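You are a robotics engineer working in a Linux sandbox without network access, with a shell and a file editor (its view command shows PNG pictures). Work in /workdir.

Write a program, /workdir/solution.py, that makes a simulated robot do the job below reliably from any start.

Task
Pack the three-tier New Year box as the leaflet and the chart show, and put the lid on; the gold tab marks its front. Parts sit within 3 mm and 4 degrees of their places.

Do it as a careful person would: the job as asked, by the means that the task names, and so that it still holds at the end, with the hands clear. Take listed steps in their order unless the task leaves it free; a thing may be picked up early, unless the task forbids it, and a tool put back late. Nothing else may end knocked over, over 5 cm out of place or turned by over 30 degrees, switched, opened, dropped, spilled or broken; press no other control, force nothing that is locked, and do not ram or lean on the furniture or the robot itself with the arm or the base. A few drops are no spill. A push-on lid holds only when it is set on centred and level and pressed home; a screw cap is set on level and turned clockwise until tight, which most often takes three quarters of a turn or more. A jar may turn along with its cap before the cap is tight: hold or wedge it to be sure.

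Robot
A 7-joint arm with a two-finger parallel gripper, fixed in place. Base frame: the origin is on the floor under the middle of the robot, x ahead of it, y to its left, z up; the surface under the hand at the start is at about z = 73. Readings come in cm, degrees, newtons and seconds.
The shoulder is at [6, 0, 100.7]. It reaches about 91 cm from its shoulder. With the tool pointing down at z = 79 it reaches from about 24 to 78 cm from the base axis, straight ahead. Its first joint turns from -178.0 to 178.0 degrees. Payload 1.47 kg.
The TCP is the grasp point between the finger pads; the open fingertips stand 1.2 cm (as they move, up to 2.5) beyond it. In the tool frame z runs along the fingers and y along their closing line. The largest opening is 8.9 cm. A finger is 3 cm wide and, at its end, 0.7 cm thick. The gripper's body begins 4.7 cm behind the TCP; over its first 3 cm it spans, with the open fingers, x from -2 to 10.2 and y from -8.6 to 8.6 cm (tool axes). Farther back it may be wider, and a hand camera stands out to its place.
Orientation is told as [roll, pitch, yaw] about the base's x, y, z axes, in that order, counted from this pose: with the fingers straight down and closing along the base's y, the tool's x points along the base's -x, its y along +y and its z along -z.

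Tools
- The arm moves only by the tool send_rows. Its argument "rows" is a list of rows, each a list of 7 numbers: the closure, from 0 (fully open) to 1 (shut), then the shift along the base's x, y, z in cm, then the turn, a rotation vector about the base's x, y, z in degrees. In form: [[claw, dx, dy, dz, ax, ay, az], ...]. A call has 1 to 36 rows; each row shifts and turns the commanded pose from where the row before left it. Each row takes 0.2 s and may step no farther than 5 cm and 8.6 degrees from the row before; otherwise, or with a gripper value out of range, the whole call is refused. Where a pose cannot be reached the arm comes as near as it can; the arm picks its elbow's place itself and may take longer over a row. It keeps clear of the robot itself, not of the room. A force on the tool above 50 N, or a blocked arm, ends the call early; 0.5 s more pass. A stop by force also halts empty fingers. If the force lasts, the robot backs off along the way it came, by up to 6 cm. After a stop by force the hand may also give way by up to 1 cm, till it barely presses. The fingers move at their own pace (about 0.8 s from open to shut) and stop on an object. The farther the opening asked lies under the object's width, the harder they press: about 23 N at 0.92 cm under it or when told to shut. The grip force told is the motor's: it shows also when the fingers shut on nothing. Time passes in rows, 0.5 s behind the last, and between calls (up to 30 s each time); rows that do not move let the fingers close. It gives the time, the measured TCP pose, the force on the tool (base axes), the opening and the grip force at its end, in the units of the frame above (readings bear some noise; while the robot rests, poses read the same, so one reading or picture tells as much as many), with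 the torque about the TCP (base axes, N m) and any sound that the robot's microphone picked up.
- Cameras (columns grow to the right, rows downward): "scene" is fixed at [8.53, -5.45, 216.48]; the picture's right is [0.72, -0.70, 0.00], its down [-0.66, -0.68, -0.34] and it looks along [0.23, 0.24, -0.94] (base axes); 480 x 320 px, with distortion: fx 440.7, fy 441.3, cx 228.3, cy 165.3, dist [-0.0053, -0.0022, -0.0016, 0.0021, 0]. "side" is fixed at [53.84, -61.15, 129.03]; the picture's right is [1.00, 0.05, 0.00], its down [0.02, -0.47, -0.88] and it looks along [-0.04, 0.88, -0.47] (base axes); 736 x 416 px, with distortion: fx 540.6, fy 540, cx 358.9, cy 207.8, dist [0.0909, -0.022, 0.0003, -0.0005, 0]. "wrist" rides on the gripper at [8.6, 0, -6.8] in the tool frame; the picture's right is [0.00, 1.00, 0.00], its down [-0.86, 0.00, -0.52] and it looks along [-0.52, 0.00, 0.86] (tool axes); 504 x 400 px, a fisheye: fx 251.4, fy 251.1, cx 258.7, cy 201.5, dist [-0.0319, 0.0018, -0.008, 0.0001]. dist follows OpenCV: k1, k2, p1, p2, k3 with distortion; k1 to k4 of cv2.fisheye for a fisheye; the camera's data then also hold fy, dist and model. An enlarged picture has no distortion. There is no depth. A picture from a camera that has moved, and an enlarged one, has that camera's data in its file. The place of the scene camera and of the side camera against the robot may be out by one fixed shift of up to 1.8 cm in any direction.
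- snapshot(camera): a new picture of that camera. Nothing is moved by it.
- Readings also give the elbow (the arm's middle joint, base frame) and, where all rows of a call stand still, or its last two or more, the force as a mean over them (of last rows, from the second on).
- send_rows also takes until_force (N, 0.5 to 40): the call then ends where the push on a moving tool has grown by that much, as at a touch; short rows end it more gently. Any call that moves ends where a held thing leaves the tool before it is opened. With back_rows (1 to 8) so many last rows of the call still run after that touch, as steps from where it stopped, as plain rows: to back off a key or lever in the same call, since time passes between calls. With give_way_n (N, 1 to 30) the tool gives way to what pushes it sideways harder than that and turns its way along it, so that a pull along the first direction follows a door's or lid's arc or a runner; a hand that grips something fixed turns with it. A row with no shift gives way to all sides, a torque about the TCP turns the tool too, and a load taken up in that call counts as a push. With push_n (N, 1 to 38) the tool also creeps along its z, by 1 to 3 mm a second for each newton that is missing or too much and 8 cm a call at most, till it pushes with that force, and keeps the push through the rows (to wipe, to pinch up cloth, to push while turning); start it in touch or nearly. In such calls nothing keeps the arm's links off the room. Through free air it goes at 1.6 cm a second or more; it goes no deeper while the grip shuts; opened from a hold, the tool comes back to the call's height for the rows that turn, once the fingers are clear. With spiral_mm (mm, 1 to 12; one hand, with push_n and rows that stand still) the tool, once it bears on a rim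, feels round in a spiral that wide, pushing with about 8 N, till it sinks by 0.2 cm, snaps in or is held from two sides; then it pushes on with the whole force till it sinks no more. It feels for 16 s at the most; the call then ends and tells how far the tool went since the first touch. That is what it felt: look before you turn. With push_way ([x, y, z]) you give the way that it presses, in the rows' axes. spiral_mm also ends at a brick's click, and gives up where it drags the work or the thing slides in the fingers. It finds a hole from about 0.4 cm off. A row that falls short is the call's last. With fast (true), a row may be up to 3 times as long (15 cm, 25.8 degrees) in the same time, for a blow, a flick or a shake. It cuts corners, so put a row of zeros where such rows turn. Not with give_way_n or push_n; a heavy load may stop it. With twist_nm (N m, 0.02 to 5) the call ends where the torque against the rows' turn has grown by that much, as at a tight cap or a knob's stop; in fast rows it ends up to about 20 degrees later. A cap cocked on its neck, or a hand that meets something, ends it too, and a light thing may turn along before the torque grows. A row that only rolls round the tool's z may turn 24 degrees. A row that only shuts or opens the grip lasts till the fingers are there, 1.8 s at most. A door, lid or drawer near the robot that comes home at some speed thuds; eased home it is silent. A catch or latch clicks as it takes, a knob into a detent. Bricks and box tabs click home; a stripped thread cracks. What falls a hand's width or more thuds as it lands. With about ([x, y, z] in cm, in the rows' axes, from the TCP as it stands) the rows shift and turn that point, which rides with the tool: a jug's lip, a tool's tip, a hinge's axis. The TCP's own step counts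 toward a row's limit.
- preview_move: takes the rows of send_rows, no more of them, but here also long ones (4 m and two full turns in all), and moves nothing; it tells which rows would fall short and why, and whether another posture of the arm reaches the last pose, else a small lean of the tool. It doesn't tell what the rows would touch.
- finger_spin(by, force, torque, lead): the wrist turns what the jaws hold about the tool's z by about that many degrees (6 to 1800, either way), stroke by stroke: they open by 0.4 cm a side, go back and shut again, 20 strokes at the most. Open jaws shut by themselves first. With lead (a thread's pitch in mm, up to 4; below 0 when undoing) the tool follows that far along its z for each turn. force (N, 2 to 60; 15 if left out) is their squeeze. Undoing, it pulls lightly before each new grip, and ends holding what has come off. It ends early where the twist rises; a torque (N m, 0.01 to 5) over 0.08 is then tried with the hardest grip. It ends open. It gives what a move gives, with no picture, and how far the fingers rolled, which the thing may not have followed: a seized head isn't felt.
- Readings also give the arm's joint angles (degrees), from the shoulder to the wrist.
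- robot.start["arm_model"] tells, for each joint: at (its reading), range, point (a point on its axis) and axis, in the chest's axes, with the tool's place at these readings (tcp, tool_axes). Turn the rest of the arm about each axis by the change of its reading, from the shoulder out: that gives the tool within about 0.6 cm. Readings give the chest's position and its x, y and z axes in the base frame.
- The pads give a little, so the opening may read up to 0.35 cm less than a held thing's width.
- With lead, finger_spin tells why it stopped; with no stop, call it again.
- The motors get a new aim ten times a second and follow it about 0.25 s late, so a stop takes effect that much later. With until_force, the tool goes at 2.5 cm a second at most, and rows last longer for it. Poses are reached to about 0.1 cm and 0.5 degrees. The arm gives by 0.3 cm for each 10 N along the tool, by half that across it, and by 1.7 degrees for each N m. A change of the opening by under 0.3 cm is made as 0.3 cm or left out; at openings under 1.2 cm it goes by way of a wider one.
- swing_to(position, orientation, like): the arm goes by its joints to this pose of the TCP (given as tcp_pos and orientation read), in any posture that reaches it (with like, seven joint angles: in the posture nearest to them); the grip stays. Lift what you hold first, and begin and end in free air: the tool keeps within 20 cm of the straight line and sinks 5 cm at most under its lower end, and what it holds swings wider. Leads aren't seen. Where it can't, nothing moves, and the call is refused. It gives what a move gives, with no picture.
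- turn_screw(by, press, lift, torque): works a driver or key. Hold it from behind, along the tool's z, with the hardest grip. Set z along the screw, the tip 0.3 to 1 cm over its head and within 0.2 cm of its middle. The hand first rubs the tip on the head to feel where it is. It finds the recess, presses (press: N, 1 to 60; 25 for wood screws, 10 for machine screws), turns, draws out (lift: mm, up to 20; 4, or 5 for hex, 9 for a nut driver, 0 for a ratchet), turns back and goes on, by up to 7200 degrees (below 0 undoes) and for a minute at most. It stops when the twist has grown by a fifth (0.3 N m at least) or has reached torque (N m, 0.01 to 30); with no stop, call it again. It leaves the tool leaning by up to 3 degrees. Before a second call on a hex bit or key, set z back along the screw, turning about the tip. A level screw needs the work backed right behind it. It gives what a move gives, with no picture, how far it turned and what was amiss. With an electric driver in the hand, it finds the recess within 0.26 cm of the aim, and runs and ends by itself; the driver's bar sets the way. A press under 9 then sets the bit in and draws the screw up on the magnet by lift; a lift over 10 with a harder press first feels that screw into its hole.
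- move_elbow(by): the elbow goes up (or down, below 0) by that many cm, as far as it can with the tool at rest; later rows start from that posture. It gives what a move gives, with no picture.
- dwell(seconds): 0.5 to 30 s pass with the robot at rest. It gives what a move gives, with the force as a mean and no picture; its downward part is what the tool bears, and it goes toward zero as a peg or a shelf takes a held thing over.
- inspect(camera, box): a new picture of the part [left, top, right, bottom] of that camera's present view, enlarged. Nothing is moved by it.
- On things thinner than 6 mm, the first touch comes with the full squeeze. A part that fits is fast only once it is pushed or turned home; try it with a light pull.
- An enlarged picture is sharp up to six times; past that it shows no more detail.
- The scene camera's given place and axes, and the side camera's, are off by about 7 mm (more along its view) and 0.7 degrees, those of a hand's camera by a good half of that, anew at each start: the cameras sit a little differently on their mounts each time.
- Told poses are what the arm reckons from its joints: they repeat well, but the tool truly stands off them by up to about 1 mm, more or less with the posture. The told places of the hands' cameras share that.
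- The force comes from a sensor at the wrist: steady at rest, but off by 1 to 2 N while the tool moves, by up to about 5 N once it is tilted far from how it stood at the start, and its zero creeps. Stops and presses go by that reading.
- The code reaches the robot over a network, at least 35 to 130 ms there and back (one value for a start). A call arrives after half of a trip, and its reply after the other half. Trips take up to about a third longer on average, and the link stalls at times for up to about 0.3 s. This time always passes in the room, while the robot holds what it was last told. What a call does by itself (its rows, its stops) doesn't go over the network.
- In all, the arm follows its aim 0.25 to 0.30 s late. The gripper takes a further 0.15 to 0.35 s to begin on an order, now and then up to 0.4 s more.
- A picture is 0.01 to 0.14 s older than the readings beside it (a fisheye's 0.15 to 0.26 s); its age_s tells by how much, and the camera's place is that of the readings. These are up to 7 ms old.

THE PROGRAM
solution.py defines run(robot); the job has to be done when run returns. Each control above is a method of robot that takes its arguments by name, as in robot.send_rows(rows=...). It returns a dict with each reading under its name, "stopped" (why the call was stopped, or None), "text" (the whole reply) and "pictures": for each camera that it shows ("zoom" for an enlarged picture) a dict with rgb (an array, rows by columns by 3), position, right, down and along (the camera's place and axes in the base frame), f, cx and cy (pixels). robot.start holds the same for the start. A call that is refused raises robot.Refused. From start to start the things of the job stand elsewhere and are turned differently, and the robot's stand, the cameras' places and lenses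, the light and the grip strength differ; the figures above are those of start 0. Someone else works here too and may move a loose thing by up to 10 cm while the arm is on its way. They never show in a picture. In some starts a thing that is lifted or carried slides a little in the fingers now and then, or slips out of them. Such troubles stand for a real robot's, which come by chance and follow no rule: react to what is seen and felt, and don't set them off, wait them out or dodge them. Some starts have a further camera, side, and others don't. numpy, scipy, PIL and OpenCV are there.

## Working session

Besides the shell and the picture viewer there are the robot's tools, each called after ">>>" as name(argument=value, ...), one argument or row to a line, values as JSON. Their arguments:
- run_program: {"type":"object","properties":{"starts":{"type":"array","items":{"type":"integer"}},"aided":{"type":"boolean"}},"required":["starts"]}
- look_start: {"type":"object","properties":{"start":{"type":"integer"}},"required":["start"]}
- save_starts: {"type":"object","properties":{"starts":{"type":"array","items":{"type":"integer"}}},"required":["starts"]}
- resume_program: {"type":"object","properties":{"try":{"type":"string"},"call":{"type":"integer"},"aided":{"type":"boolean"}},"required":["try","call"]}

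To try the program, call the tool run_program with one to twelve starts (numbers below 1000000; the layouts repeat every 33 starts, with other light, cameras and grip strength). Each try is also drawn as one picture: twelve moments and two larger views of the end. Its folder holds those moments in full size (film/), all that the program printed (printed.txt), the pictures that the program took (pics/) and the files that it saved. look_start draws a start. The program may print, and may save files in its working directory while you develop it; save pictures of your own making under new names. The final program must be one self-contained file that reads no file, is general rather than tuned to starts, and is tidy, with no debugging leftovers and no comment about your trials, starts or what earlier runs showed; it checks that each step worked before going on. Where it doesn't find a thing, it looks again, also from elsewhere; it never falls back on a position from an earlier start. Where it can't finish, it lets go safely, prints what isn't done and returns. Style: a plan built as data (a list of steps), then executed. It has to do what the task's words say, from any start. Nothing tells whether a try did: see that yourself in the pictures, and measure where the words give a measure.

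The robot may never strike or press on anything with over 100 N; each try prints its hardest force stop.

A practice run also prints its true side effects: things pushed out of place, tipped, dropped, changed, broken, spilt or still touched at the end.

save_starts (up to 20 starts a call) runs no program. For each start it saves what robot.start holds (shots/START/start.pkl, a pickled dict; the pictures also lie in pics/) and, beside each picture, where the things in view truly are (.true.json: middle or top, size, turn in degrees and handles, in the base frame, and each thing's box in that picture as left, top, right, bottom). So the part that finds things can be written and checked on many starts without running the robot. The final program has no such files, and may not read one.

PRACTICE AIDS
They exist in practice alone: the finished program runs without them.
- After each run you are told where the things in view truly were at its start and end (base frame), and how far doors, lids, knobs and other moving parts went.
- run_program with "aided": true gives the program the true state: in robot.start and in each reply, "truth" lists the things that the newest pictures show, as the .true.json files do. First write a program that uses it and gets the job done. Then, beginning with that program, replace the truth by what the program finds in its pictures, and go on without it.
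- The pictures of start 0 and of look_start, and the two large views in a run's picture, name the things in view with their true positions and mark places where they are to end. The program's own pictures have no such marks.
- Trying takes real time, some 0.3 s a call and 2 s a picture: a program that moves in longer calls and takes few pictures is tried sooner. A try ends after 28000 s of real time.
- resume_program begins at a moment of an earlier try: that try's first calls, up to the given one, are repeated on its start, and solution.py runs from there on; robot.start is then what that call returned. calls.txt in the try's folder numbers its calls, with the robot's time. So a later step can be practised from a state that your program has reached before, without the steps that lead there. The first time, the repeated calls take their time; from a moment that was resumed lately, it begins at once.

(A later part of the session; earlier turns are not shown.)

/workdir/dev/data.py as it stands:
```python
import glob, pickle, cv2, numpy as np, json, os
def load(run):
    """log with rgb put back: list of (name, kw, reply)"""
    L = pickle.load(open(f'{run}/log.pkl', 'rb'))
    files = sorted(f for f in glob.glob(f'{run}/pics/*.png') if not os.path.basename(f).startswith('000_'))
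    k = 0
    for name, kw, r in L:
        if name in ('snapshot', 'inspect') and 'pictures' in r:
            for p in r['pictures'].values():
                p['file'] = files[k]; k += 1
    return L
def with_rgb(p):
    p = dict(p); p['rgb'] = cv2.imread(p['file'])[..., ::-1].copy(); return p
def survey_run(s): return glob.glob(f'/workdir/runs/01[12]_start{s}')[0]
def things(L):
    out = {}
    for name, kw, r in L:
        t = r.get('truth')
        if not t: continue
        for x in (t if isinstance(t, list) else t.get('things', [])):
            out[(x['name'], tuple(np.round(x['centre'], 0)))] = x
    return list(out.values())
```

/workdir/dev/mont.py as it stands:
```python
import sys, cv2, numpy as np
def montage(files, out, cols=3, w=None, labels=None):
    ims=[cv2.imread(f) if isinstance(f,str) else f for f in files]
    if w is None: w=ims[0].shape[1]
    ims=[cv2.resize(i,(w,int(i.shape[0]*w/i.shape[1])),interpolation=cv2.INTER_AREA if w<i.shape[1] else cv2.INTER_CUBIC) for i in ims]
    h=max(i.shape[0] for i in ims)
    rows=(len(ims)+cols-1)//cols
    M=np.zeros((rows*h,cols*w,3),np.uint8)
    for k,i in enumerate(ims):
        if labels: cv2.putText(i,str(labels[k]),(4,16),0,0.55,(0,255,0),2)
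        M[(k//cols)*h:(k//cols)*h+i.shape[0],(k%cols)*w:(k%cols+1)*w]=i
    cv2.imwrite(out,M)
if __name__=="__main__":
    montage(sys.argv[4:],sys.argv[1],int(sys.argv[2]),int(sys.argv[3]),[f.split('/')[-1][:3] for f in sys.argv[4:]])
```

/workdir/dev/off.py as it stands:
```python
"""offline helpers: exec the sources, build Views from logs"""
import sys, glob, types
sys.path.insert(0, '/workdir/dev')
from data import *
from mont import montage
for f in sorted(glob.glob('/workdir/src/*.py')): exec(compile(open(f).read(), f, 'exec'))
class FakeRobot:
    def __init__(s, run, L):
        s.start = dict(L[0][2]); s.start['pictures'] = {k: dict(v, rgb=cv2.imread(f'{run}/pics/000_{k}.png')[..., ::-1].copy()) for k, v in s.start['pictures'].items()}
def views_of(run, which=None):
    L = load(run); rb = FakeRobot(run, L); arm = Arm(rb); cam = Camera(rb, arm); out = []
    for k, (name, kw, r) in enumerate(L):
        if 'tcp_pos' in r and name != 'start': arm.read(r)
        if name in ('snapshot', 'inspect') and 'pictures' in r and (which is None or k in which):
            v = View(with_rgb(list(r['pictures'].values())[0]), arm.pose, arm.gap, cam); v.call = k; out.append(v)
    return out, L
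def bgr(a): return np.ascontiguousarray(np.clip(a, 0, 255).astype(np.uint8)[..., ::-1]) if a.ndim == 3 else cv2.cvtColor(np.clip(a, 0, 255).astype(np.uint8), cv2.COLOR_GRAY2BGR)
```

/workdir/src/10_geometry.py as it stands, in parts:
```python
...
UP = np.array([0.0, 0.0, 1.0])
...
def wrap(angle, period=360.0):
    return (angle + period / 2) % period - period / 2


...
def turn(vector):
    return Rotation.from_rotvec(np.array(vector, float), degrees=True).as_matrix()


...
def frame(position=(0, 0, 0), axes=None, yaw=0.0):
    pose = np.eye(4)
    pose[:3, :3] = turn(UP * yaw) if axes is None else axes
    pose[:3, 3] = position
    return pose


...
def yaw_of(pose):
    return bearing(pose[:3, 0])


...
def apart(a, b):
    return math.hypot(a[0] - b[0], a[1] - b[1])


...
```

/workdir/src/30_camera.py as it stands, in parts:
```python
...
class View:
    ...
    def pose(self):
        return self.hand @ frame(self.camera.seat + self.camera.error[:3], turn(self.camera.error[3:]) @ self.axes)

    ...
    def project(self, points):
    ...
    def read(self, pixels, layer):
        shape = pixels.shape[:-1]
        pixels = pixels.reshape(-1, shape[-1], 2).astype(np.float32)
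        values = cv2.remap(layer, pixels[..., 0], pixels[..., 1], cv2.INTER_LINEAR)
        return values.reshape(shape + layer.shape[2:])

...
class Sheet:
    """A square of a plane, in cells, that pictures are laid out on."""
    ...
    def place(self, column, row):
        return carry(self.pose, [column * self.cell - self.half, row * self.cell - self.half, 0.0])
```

View /workdir/view/m.png

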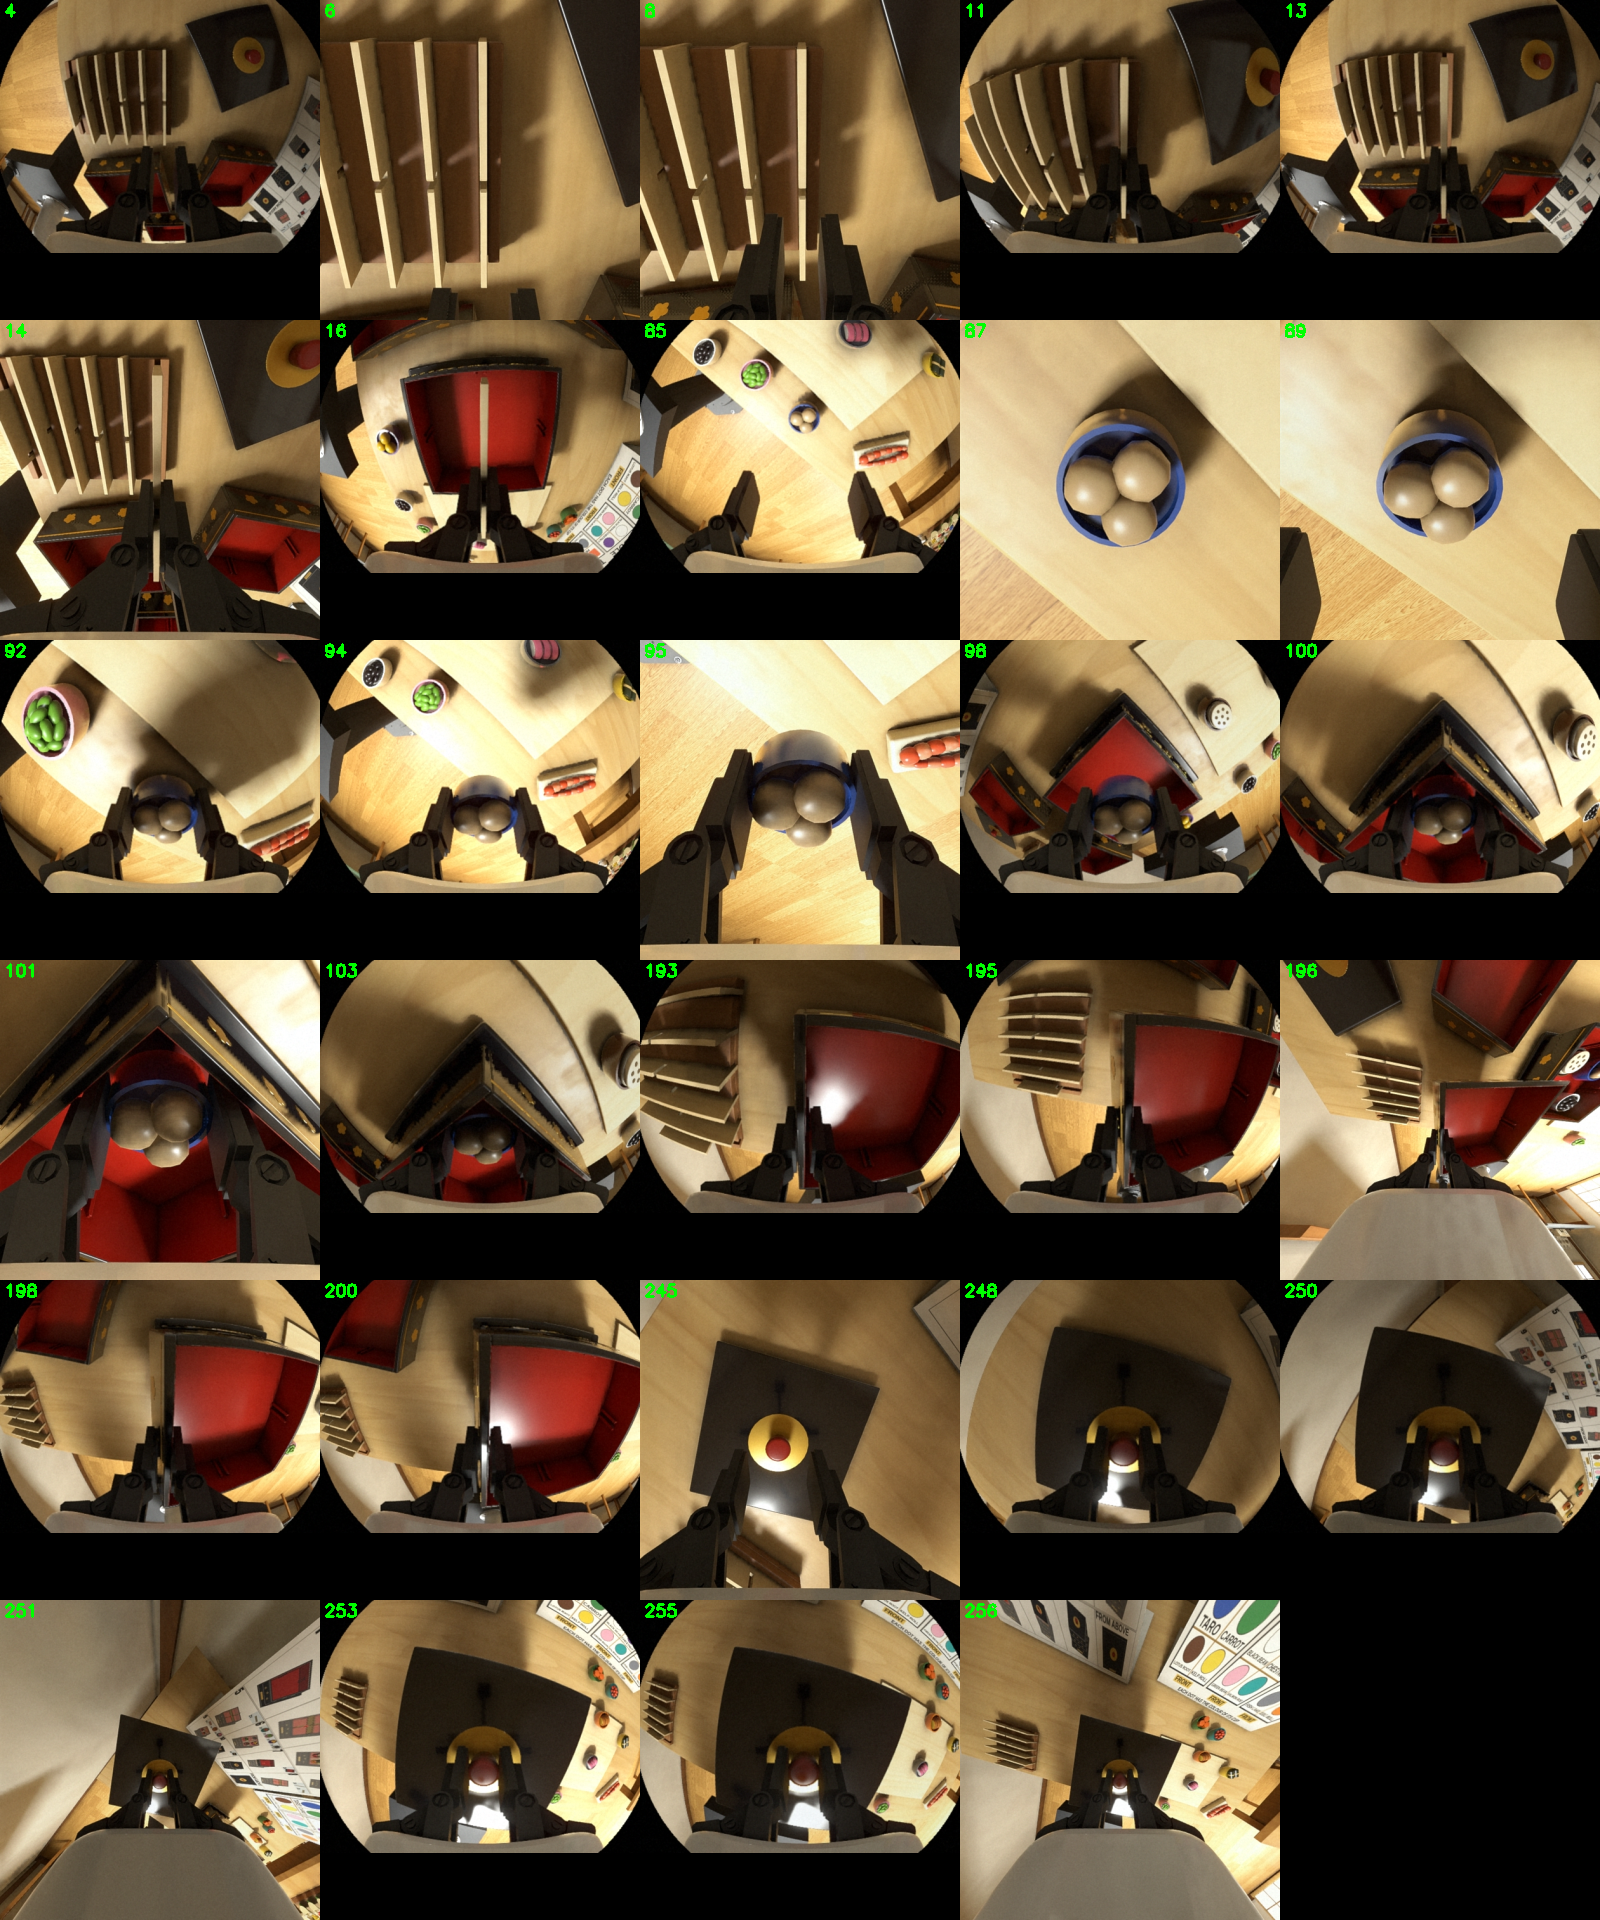

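```bash
cd /workdir/dev; cat > t3.py <<'EOF'
from off import *
def mosaic(views, sheet):
    total = np.zeros(sheet.points.shape, np.float32); weights = np.zeros(sheet.points.shape[:2], np.float32)
    for v in views:
        inside = cv2.distanceTransform(v.clear.astype(np.uint8), cv2.DIST_L2, 3)
        px = v.project(sheet.points)
        ray = sheet.points - v.eye
        w = (np.abs(ray[..., 2]) / np.linalg.norm(ray, axis=-1)) ** 24 * np.minimum(v.read(px, inside) / 8, 1)
        total += w[..., None] * np.log(v.read(px, v.rgb) + 10); weights += w
    return total / np.maximum(weights, 1e-12)[..., None], weights > 1e-9
if __name__=="__main__":
  ims=[]
  for s in map(int,sys.argv[1:]):
    V,L=views_of(survey_run(s))
    T=things(L); rack=[t for t in T if 'divider' in t['name']][0]
    ya=-90 if abs(wrap(rack['yaw']+90))<20 else -45
    c=np.array([50,5,73.5]) if ya==-90 else np.array([42,36,73.5])
    sh=Sheet(frame(c,yaw=ya),72,0.3)
    M,ok=mosaic(V,sh); M=M[::-1][70:-115]
    rg=M[...,0]-M[...,1]; gb=M[...,1]-M[...,2]; rb=rg+gb
    print(s,np.median(rg),np.median(gb))
    ims+= [bgr(np.exp(M)-10), bgr(128+(rb-np.median(rb))*250), bgr(80+(rg-np.median(rg))*200)]
  montage(ims,'/workdir/view/m.png',3)
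EOF
python3 t3.py 0 2 7 8 13 20
```

```text
0 0.18328857 0.34094
2 0.20681512 0.34936118
7 0.11546993 0.2569667
8 0.10575819 0.19361246
13 0.1856631 0.34854364
20 0.15555525 0.3064854
```

View /workdir/view/m.png

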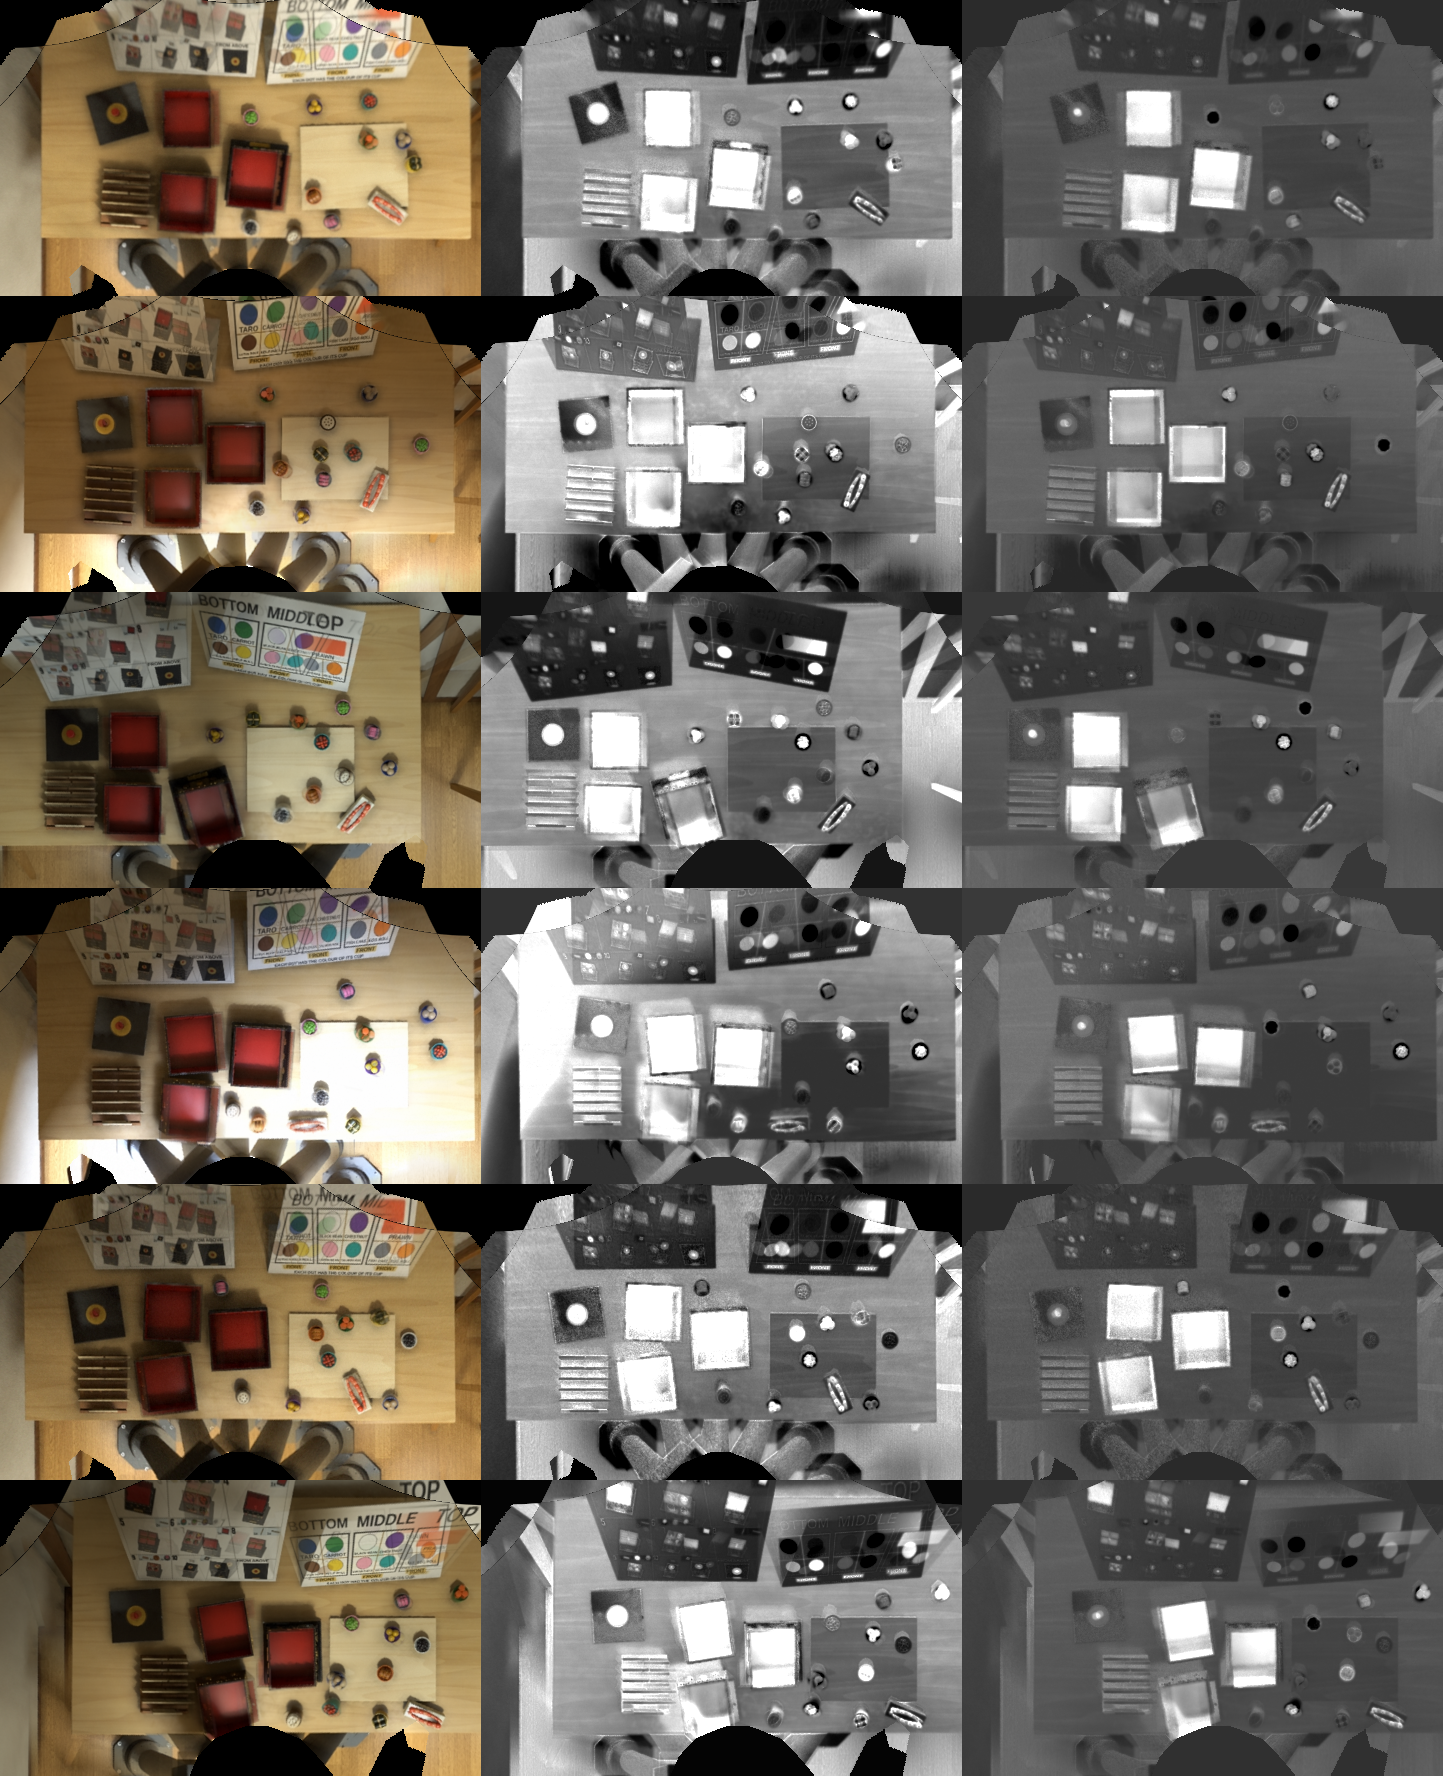

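```bash
cd /workdir; cat >> src/30_camera.py <<'EOF'

    def laid_out(self, views):
        """The log colours of the views on this sheet, each cell mostly from the view that looks straightest at it."""
        total, weights = np.zeros(self.points.shape), np.zeros(self.points.shape[:2])
        for view in views:
            pixels, rays = view.project(self.points), self.points - view.eye
            inside = view.read(pixels, cv2.distanceTransform(view.clear.astype(np.uint8), cv2.DIST_L2, 3))
            weight = (np.abs(rays @ self.pose[:3, 2]) / np.linalg.norm(rays, axis=-1)) ** 24 * np.minimum(inside / 8, 1)
            total += weight[..., None] * np.log(view.read(pixels, view.rgb) + 10)
            weights += weight
        unseen = weights < 1e-12
        nearest = tuple(ndimage.distance_transform_edt(unseen, return_distances=False, return_indices=True))
        return (total / np.maximum(weights, 1e-12)[..., None]).astype(np.float32)[nearest]

    def best_places(self, layers, stencil, yaws, count, spacing):
        """Scores and poses of the places where a stencil matches the layers best."""
        grid = Sheet(frame(), 11.0, self.cell).points
        scores = []
        for yaw in yaws:
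            local = grid @ turn(UP * yaw)
            weights = stencil(local[..., 0], local[..., 1])
            scores.append(sum(cv2.filter2D(layer, -1, np.float32(weight)) for layer, weight in zip(layers, weights)))
        best, places = np.max(scores, axis=0), []
        for _ in range(count):
            row, column = np.unravel_index(best.argmax(), best.shape)
            yaw = yaws[int(np.argmax([score[row, column] for score in scores]))]
            places.append((float(best[row, column]), frame(self.place(column, row), self.pose[:3, :3] @ turn(UP * yaw))))
            best[np.linalg.norm(self.points - self.points[row, column], axis=-1) < spacing] = -np.inf
        return places


def mean_over(region):
    return region / region.sum()


def redness(logs):
    return logs[..., 0] - logs[..., 1]


def yellowness(logs):
    return logs[..., 1] - logs[..., 2]


def slopes(logs, cell, blur):
    """The colour gradient's strength (0 to 1) and its direction, as cosine and sine of twice the angle."""
    smooth = cv2.GaussianBlur(logs, (0, 0), blur / cell)
    smooth = np.dstack([smooth[..., 1], 1.5 * redness(smooth), 1.5 * yellowness(smooth)])
    down, right = np.gradient(smooth, cell, axis=(0, 1))
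    energy = (right ** 2 + down ** 2).sum(-1)
    return [layer / (energy + 0.1) for layer in (energy, (right ** 2 - down ** 2).sum(-1), 2 * (right * down).sum(-1))]
EOF
cd dev; cat > t4.py <<'EOF'
from off import *
import time
def tier(sh,M): return [np.clip((redness(M)-0.35)/0.4,0,1)], lambda x,y:(lambda d:[mean_over((d>5.5)&(d<7.2))-mean_over((d>7.5)&(d<8.7))])(np.maximum(abs(x),abs(y))), range(0,90,4), 4, 12
def lid(sh,M):
    def st(x,y):
        d=np.maximum(abs(x),abs(y)); r=np.hypot(x,y)
        return [0.6*mean_over((r>1.5)&(r<2.8))+0.4*mean_over((d>8.1)&(d<9))-0.5*mean_over((r>3.4)&(r<5))-0.5*mean_over((d>6)&(d<7.5))]*2
    return [np.minimum(yellowness(M),1.0),0.3*M[...,1]], st, range(0,90,5), 2, 10
def rack(sh,M):
    def st(x,y):
        span=(abs(x)<np.where(y<-6,3.8,7))&(abs(y)<9); off=abs(y%3-1.5)
        return [mean_over(span&(off<0.25))-mean_over(span&(off>0.6))]
    return [M[...,1]], st, range(0,360,3), 2, 14
def tray(sh,M):
    def st(x,y):
        d=np.maximum(abs(x)-5.7,abs(y)-2.2); inner=d<-0.5
        return [mean_over(inner)-mean_over((d>-0.2)&(d<1.2)), 0.3*(mean_over(d<0)-mean_over((d>1.5)&(d<2.5)))]
    return [np.clip(redness(M),0.1,0.7),slopes(M,sh.cell,0.2)[0]], st, range(0,180,6), 3, 6
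def cup(sh,M):
    def st(x,y):
        r=np.hypot(x,y); a=2*np.arctan2(y,x); ring=mean_over((r>1.9)&(r<2.7))
        return [0.5*mean_over(r<1.5)-0.5*mean_over((r>3.6)&(r<4.4)), ring*np.cos(a), ring*np.sin(a)]
    return slopes(M,sh.cell,0.2), st, [0], 16, 4
ims=[]
for s in map(int,sys.argv[1:]):
    V,L=views_of(survey_run(s)); T=things(L); out=f'{s:2d}'; t0=time.time()
    for name,fn,z,key in (('tier',tier,79.2,'tier'),('lid',lid,74.15,'lid'),('rack',rack,77.4,'divider'),('tray',tray,76.2,'zzz'),('cup',cup,76.1,'cup')):
        sh=Sheet(frame((35,20,z)),85,0.25); M=sh.laid_out(V)
        P=sh.best_places(*fn(sh,M)); out+=f' | {name}'
        if name=='tier': im=bgr(np.exp(M)-10)
        for k,(sc,p) in enumerate(P):
            C=[t['centre'] for t in T if key in t['name']]
            if name=='rack': C=[np.mean(C,0)]
            d=min([apart(c,p[:3,3]) for c in C]+[9.9])
            if name=='rack' and k==0: out+=' dyaw %.0f'%wrap(yaw_of(p)-[t for t in T if key in t['name']][0]['yaw'])
            out+=(f' {sc:.2f}'[2:]+('*' if d<1 else '')+' ') if name=='cup' else f' {sc:.2f}'+(f'({d:.1f})' if d<3 else '')
            q=((p[:2,3]-sh.pose[:2,3]+sh.half)/sh.cell).astype(int)
            if name in('cup','tray'): cv2.circle(im,tuple(map(int,q)),13,(255,0,0) if name=='cup' else (0,0,255),1); cv2.putText(im,str(k),(int(q[0])+10,int(q[1])-8),0,0.5,(255,0,0) if name=='cup' else (0,0,255),2)
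    print(out,'%.1fs'%(time.time()-t0)); ims.append(im[20:,150:])
montage(ims[:6],'/workdir/view/m.png',3)
EOF
python3 t4.py 8 0 2 7 13 20 1 3 4 5 6 9 10 11 12 14 15 16 17 18 19 21 22
```

```text
 8 | tier 0.92(0.9) 0.87(1.2) 0.70(0.9) 0.31 | lid 0.66(1.2) 0.22 | rack dyaw -0 1.04(1.1) 0.31 | tray 0.37 0.35 0.34 | cup.15 .07* .03 .96* .90 .86 .83 .77 .77* .75 .66 .65 .64 .62 .60 .54  5.6s
 0 | tier 0.97(0.2) 0.97(0.4) 0.95(0.9) 0.31 | lid 0.73(0.2) 0.24 | rack dyaw 1 0.99(0.3) 0.28 | tray 0.43 0.41 0.40 | cup.11 .05 .99* .98 .96* .92* .87 .86 .79* .77 .72 .72 .70* .67 .65 .61  5.1s
 2 | tier 0.96(0.4) 0.91(0.6) 0.86(0.5) 0.29 | lid 0.65(0.3) 0.28 | rack dyaw -0 0.73(0.8) 0.29 | tray 0.50 0.42 0.40 | cup.13 .04 .99 .98 .96* .90 .90* .87* .79* .79* .70 .70* .70 .66 .65 .63  5.5s
 7 | tier 0.99(0.3) 0.98(0.7) 0.67(0.5) 0.19 | lid 0.80(0.7) 0.23 | rack dyaw 1 1.12(0.2) 0.26 | tray 0.45 0.44 0.41 | cup.17 .09* .00 .98 .95 .93 .89* .88* .86* .85* .76 .73 .67 .66* .66 .64  5.6s
13 | tier 0.97(0.4) 0.94(0.5) 0.93(0.1) 0.28 | lid 0.75(0.1) 0.26 | rack dyaw -0 1.06(0.2) 0.27 | tray 0.49 0.41 0.40 | cup.14 .05 .03* .97* .96* .95 .93 .86* .84* .80 .76 .69 .65 .62 .62 .56  5.4s
20 | tier 0.95(0.2) 0.94(0.1) 0.59(0.5) 0.33 | lid 0.71(0.5) 0.26 | rack dyaw 0 1.02(0.2) 0.28 | tray 0.42 0.41 0.41 | cup.15 .09* .05 .95* .94 .92 .90* .87 .83* .79 .72 .71 .67* .66 .63 .63  5.5s
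 1 | tier 0.97(0.3) 0.94(0.3) 0.89(0.4) 0.22 | lid 0.77(0.2) 0.24 | rack dyaw 0 1.07(0.2) 0.28 | tray 0.46 0.46 0.41 | cup.20 .10 .99 .95* .90* .85* .85 .81* .80* .79 .74 .72 .66 .64* .63 .60  5.7s
 3 | tier 0.97(0.2) 0.95(0.5) 0.94(0.5) 0.32 | lid 0.68(0.3) 0.26 | rack dyaw 1 0.98(0.3) 0.32 | tray 0.41 0.38 0.38 | cup.17 .13 .05 .99* .98* .94 .89* .87* .86 .78 .75* .71 .70 .70 .69 .69  5.2s
 4 | tier 0.93(0.7) 0.91(0.3) 0.82(0.5) 0.21 | lid 0.69(0.8) 0.24 | rack dyaw 1 0.99(1.2) 0.37 | tray 0.41 0.40 0.39 | cup.13 .06 .95* .87 .84 .84* .83 .79* .72* .72 .68 .66 .66 .66 .65 .64  4.9s
 5 | tier 0.99(0.5) 0.97(0.7) 0.93(0.6) 0.33 | lid 0.75(0.5) 0.26 | rack dyaw -0 1.14(0.3) 0.25 | tray 0.52 0.39 0.39 | cup.13 .11 .05* .96* .92* .88* .86* .84 .82 .80 .76 .73 .67 .65 .62 .59  5.2s
 6 | tier 0.97(0.2) 0.95(0.4) 0.91(0.5) 0.12 | lid 0.74(0.4) 0.25 | rack dyaw -1 0.96(0.3) 0.35 | tray 0.46 0.45 0.45 | cup.14 .07 .01 .00* .00* .97* .94 .90* .88 .84* .74 .74 .71* .70 .64 .63  5.1s
 9 | tier 0.98(0.6) 0.94(0.4) 0.92(0.2) 0.24 | lid 0.76(0.6) 0.25 | rack dyaw 2 1.06(1.1) 0.27 | tray 0.47 0.44 0.42 | cup.08 .06* .04* .95 .90* .85 .85 .81* .79 .75 .70* .67 .64 .62 .60 .60  5.2s
10 | tier 0.96(0.5) 0.96(1.0) 0.96(0.8) 0.26 | lid 0.72(0.6) 0.23 | rack dyaw 0 1.03(0.6) 0.23 | tray 0.52 0.44 0.42 | cup.17 .09 .96* .95 .94 .94* .94* .88 .82 .81* .74 .73 .64 .63 .59 .58  5.0s
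11 | tier 0.93(0.3) 0.92(0.9) 0.67(0.4) 0.46 | lid 0.67(0.8) 0.22 | rack dyaw 0 0.84(0.8) 0.28 | tray 0.50 0.41 0.39 | cup.04 .03 .99 .98* .94* .93 .91 .90* .81* .81* .74 .74* .62 .58 .55 .55  5.2s
12 | tier 0.98(0.2) 0.98(0.2) 0.87(0.6) 0.26 | lid 0.78(0.4) 0.20 | rack dyaw -1 0.94(0.5) 0.28 | tray 0.55 0.47 0.46 | cup.17 .05* .02 .00* .99 .93* .89 .85 .81* .79 .74* .72 .67 .66 .65* .62  5.0s
14 | tier 0.95(0.3) 0.91(0.2) 0.79(0.4) 0.26 | lid 0.64(0.3) 0.21 | rack dyaw 0 0.75(0.3) 0.30 | tray 0.48 0.41 0.40 | cup.14 .00 .93 .89* .86* .85 .84 .80* .75* .75 .73 .71 .69* .67 .64 .61  5.2s
15 | tier 0.97(0.4) 0.96(0.4) 0.95(0.2) 0.23 | lid 0.78(0.1) 0.23 | rack dyaw 1 0.92(0.3) 0.28 | tray 0.47 0.42 0.41 | cup.12 .08 .02* .01* .95 .89 .86 .84* .82 .76* .71 .69* .69 .68 .65 .65  5.8s
16 | tier 0.91(0.1) 0.89(0.1) 0.85(0.1) 0.33 | lid 0.62(0.6) 0.33 | rack dyaw -1 0.94(0.2) 0.27 | tray 0.52 0.50 0.47 | cup.14 .02* .00 .98* .97* .96 .94* .87 .87 .76 .72 .70* .64* .63 .62 .59  5.0s
17 | tier 0.99(1.1) 0.97(0.5) 0.89(1.0) 0.36 | lid 0.69(0.5) 0.27 | rack dyaw 178 0.69 0.29 | tray 0.41 0.41 0.40 | cup.17 .04 .95* .89 .88 .85 .84* .82 .80 .79* .76 .71 .69 .68 .66 .63  4.9s
18 | tier 0.96(0.7) 0.91(0.4) 0.70(0.7) 0.28 | lid 0.63(0.4) 0.27 | rack dyaw 1 0.72(0.4) 0.23 | tray 0.38 0.37 0.37 | cup.03 .01 .00* .97* .90 .88 .83* .81 .77 .76 .71* .71* .66 .65 .63 .61  4.8s
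19 | tier 0.98(0.2) 0.94(0.4) 0.92(0.4) 0.26 | lid 0.77(0.4) 0.29 | rack dyaw -0 1.12(0.5) 0.28 | tray 0.43 0.42 0.41 | cup.14 .05 .02 .01* .01* .94 .93* .90* .85* .79* .77 .73 .72 .70 .65 .64  4.9s
21 | tier 1.00(0.6) 0.99(0.4) 0.96(0.4) 0.20 | lid 0.80(0.1) 0.21 | rack dyaw 2 0.76(0.2) 0.27 | tray 0.47 0.45 0.42 | cup.07 .06 .00 .94* .94* .94 .88* .84 .83 .82* .73 .69 .67 .67 .66 .65  5.6s
22 | tier 0.93(0.7) 0.93(0.4) 0.87(0.7) 0.27 | lid 0.66(0.6) 0.24 | rack dyaw -0 1.01(0.5) 0.28 | tray 0.40 0.39 0.38 | cup.11 .03* .95 .95 .91* .89* .85 .85 .82* .82 .76 .69 .64 .64 .61 .60  5.0s
```

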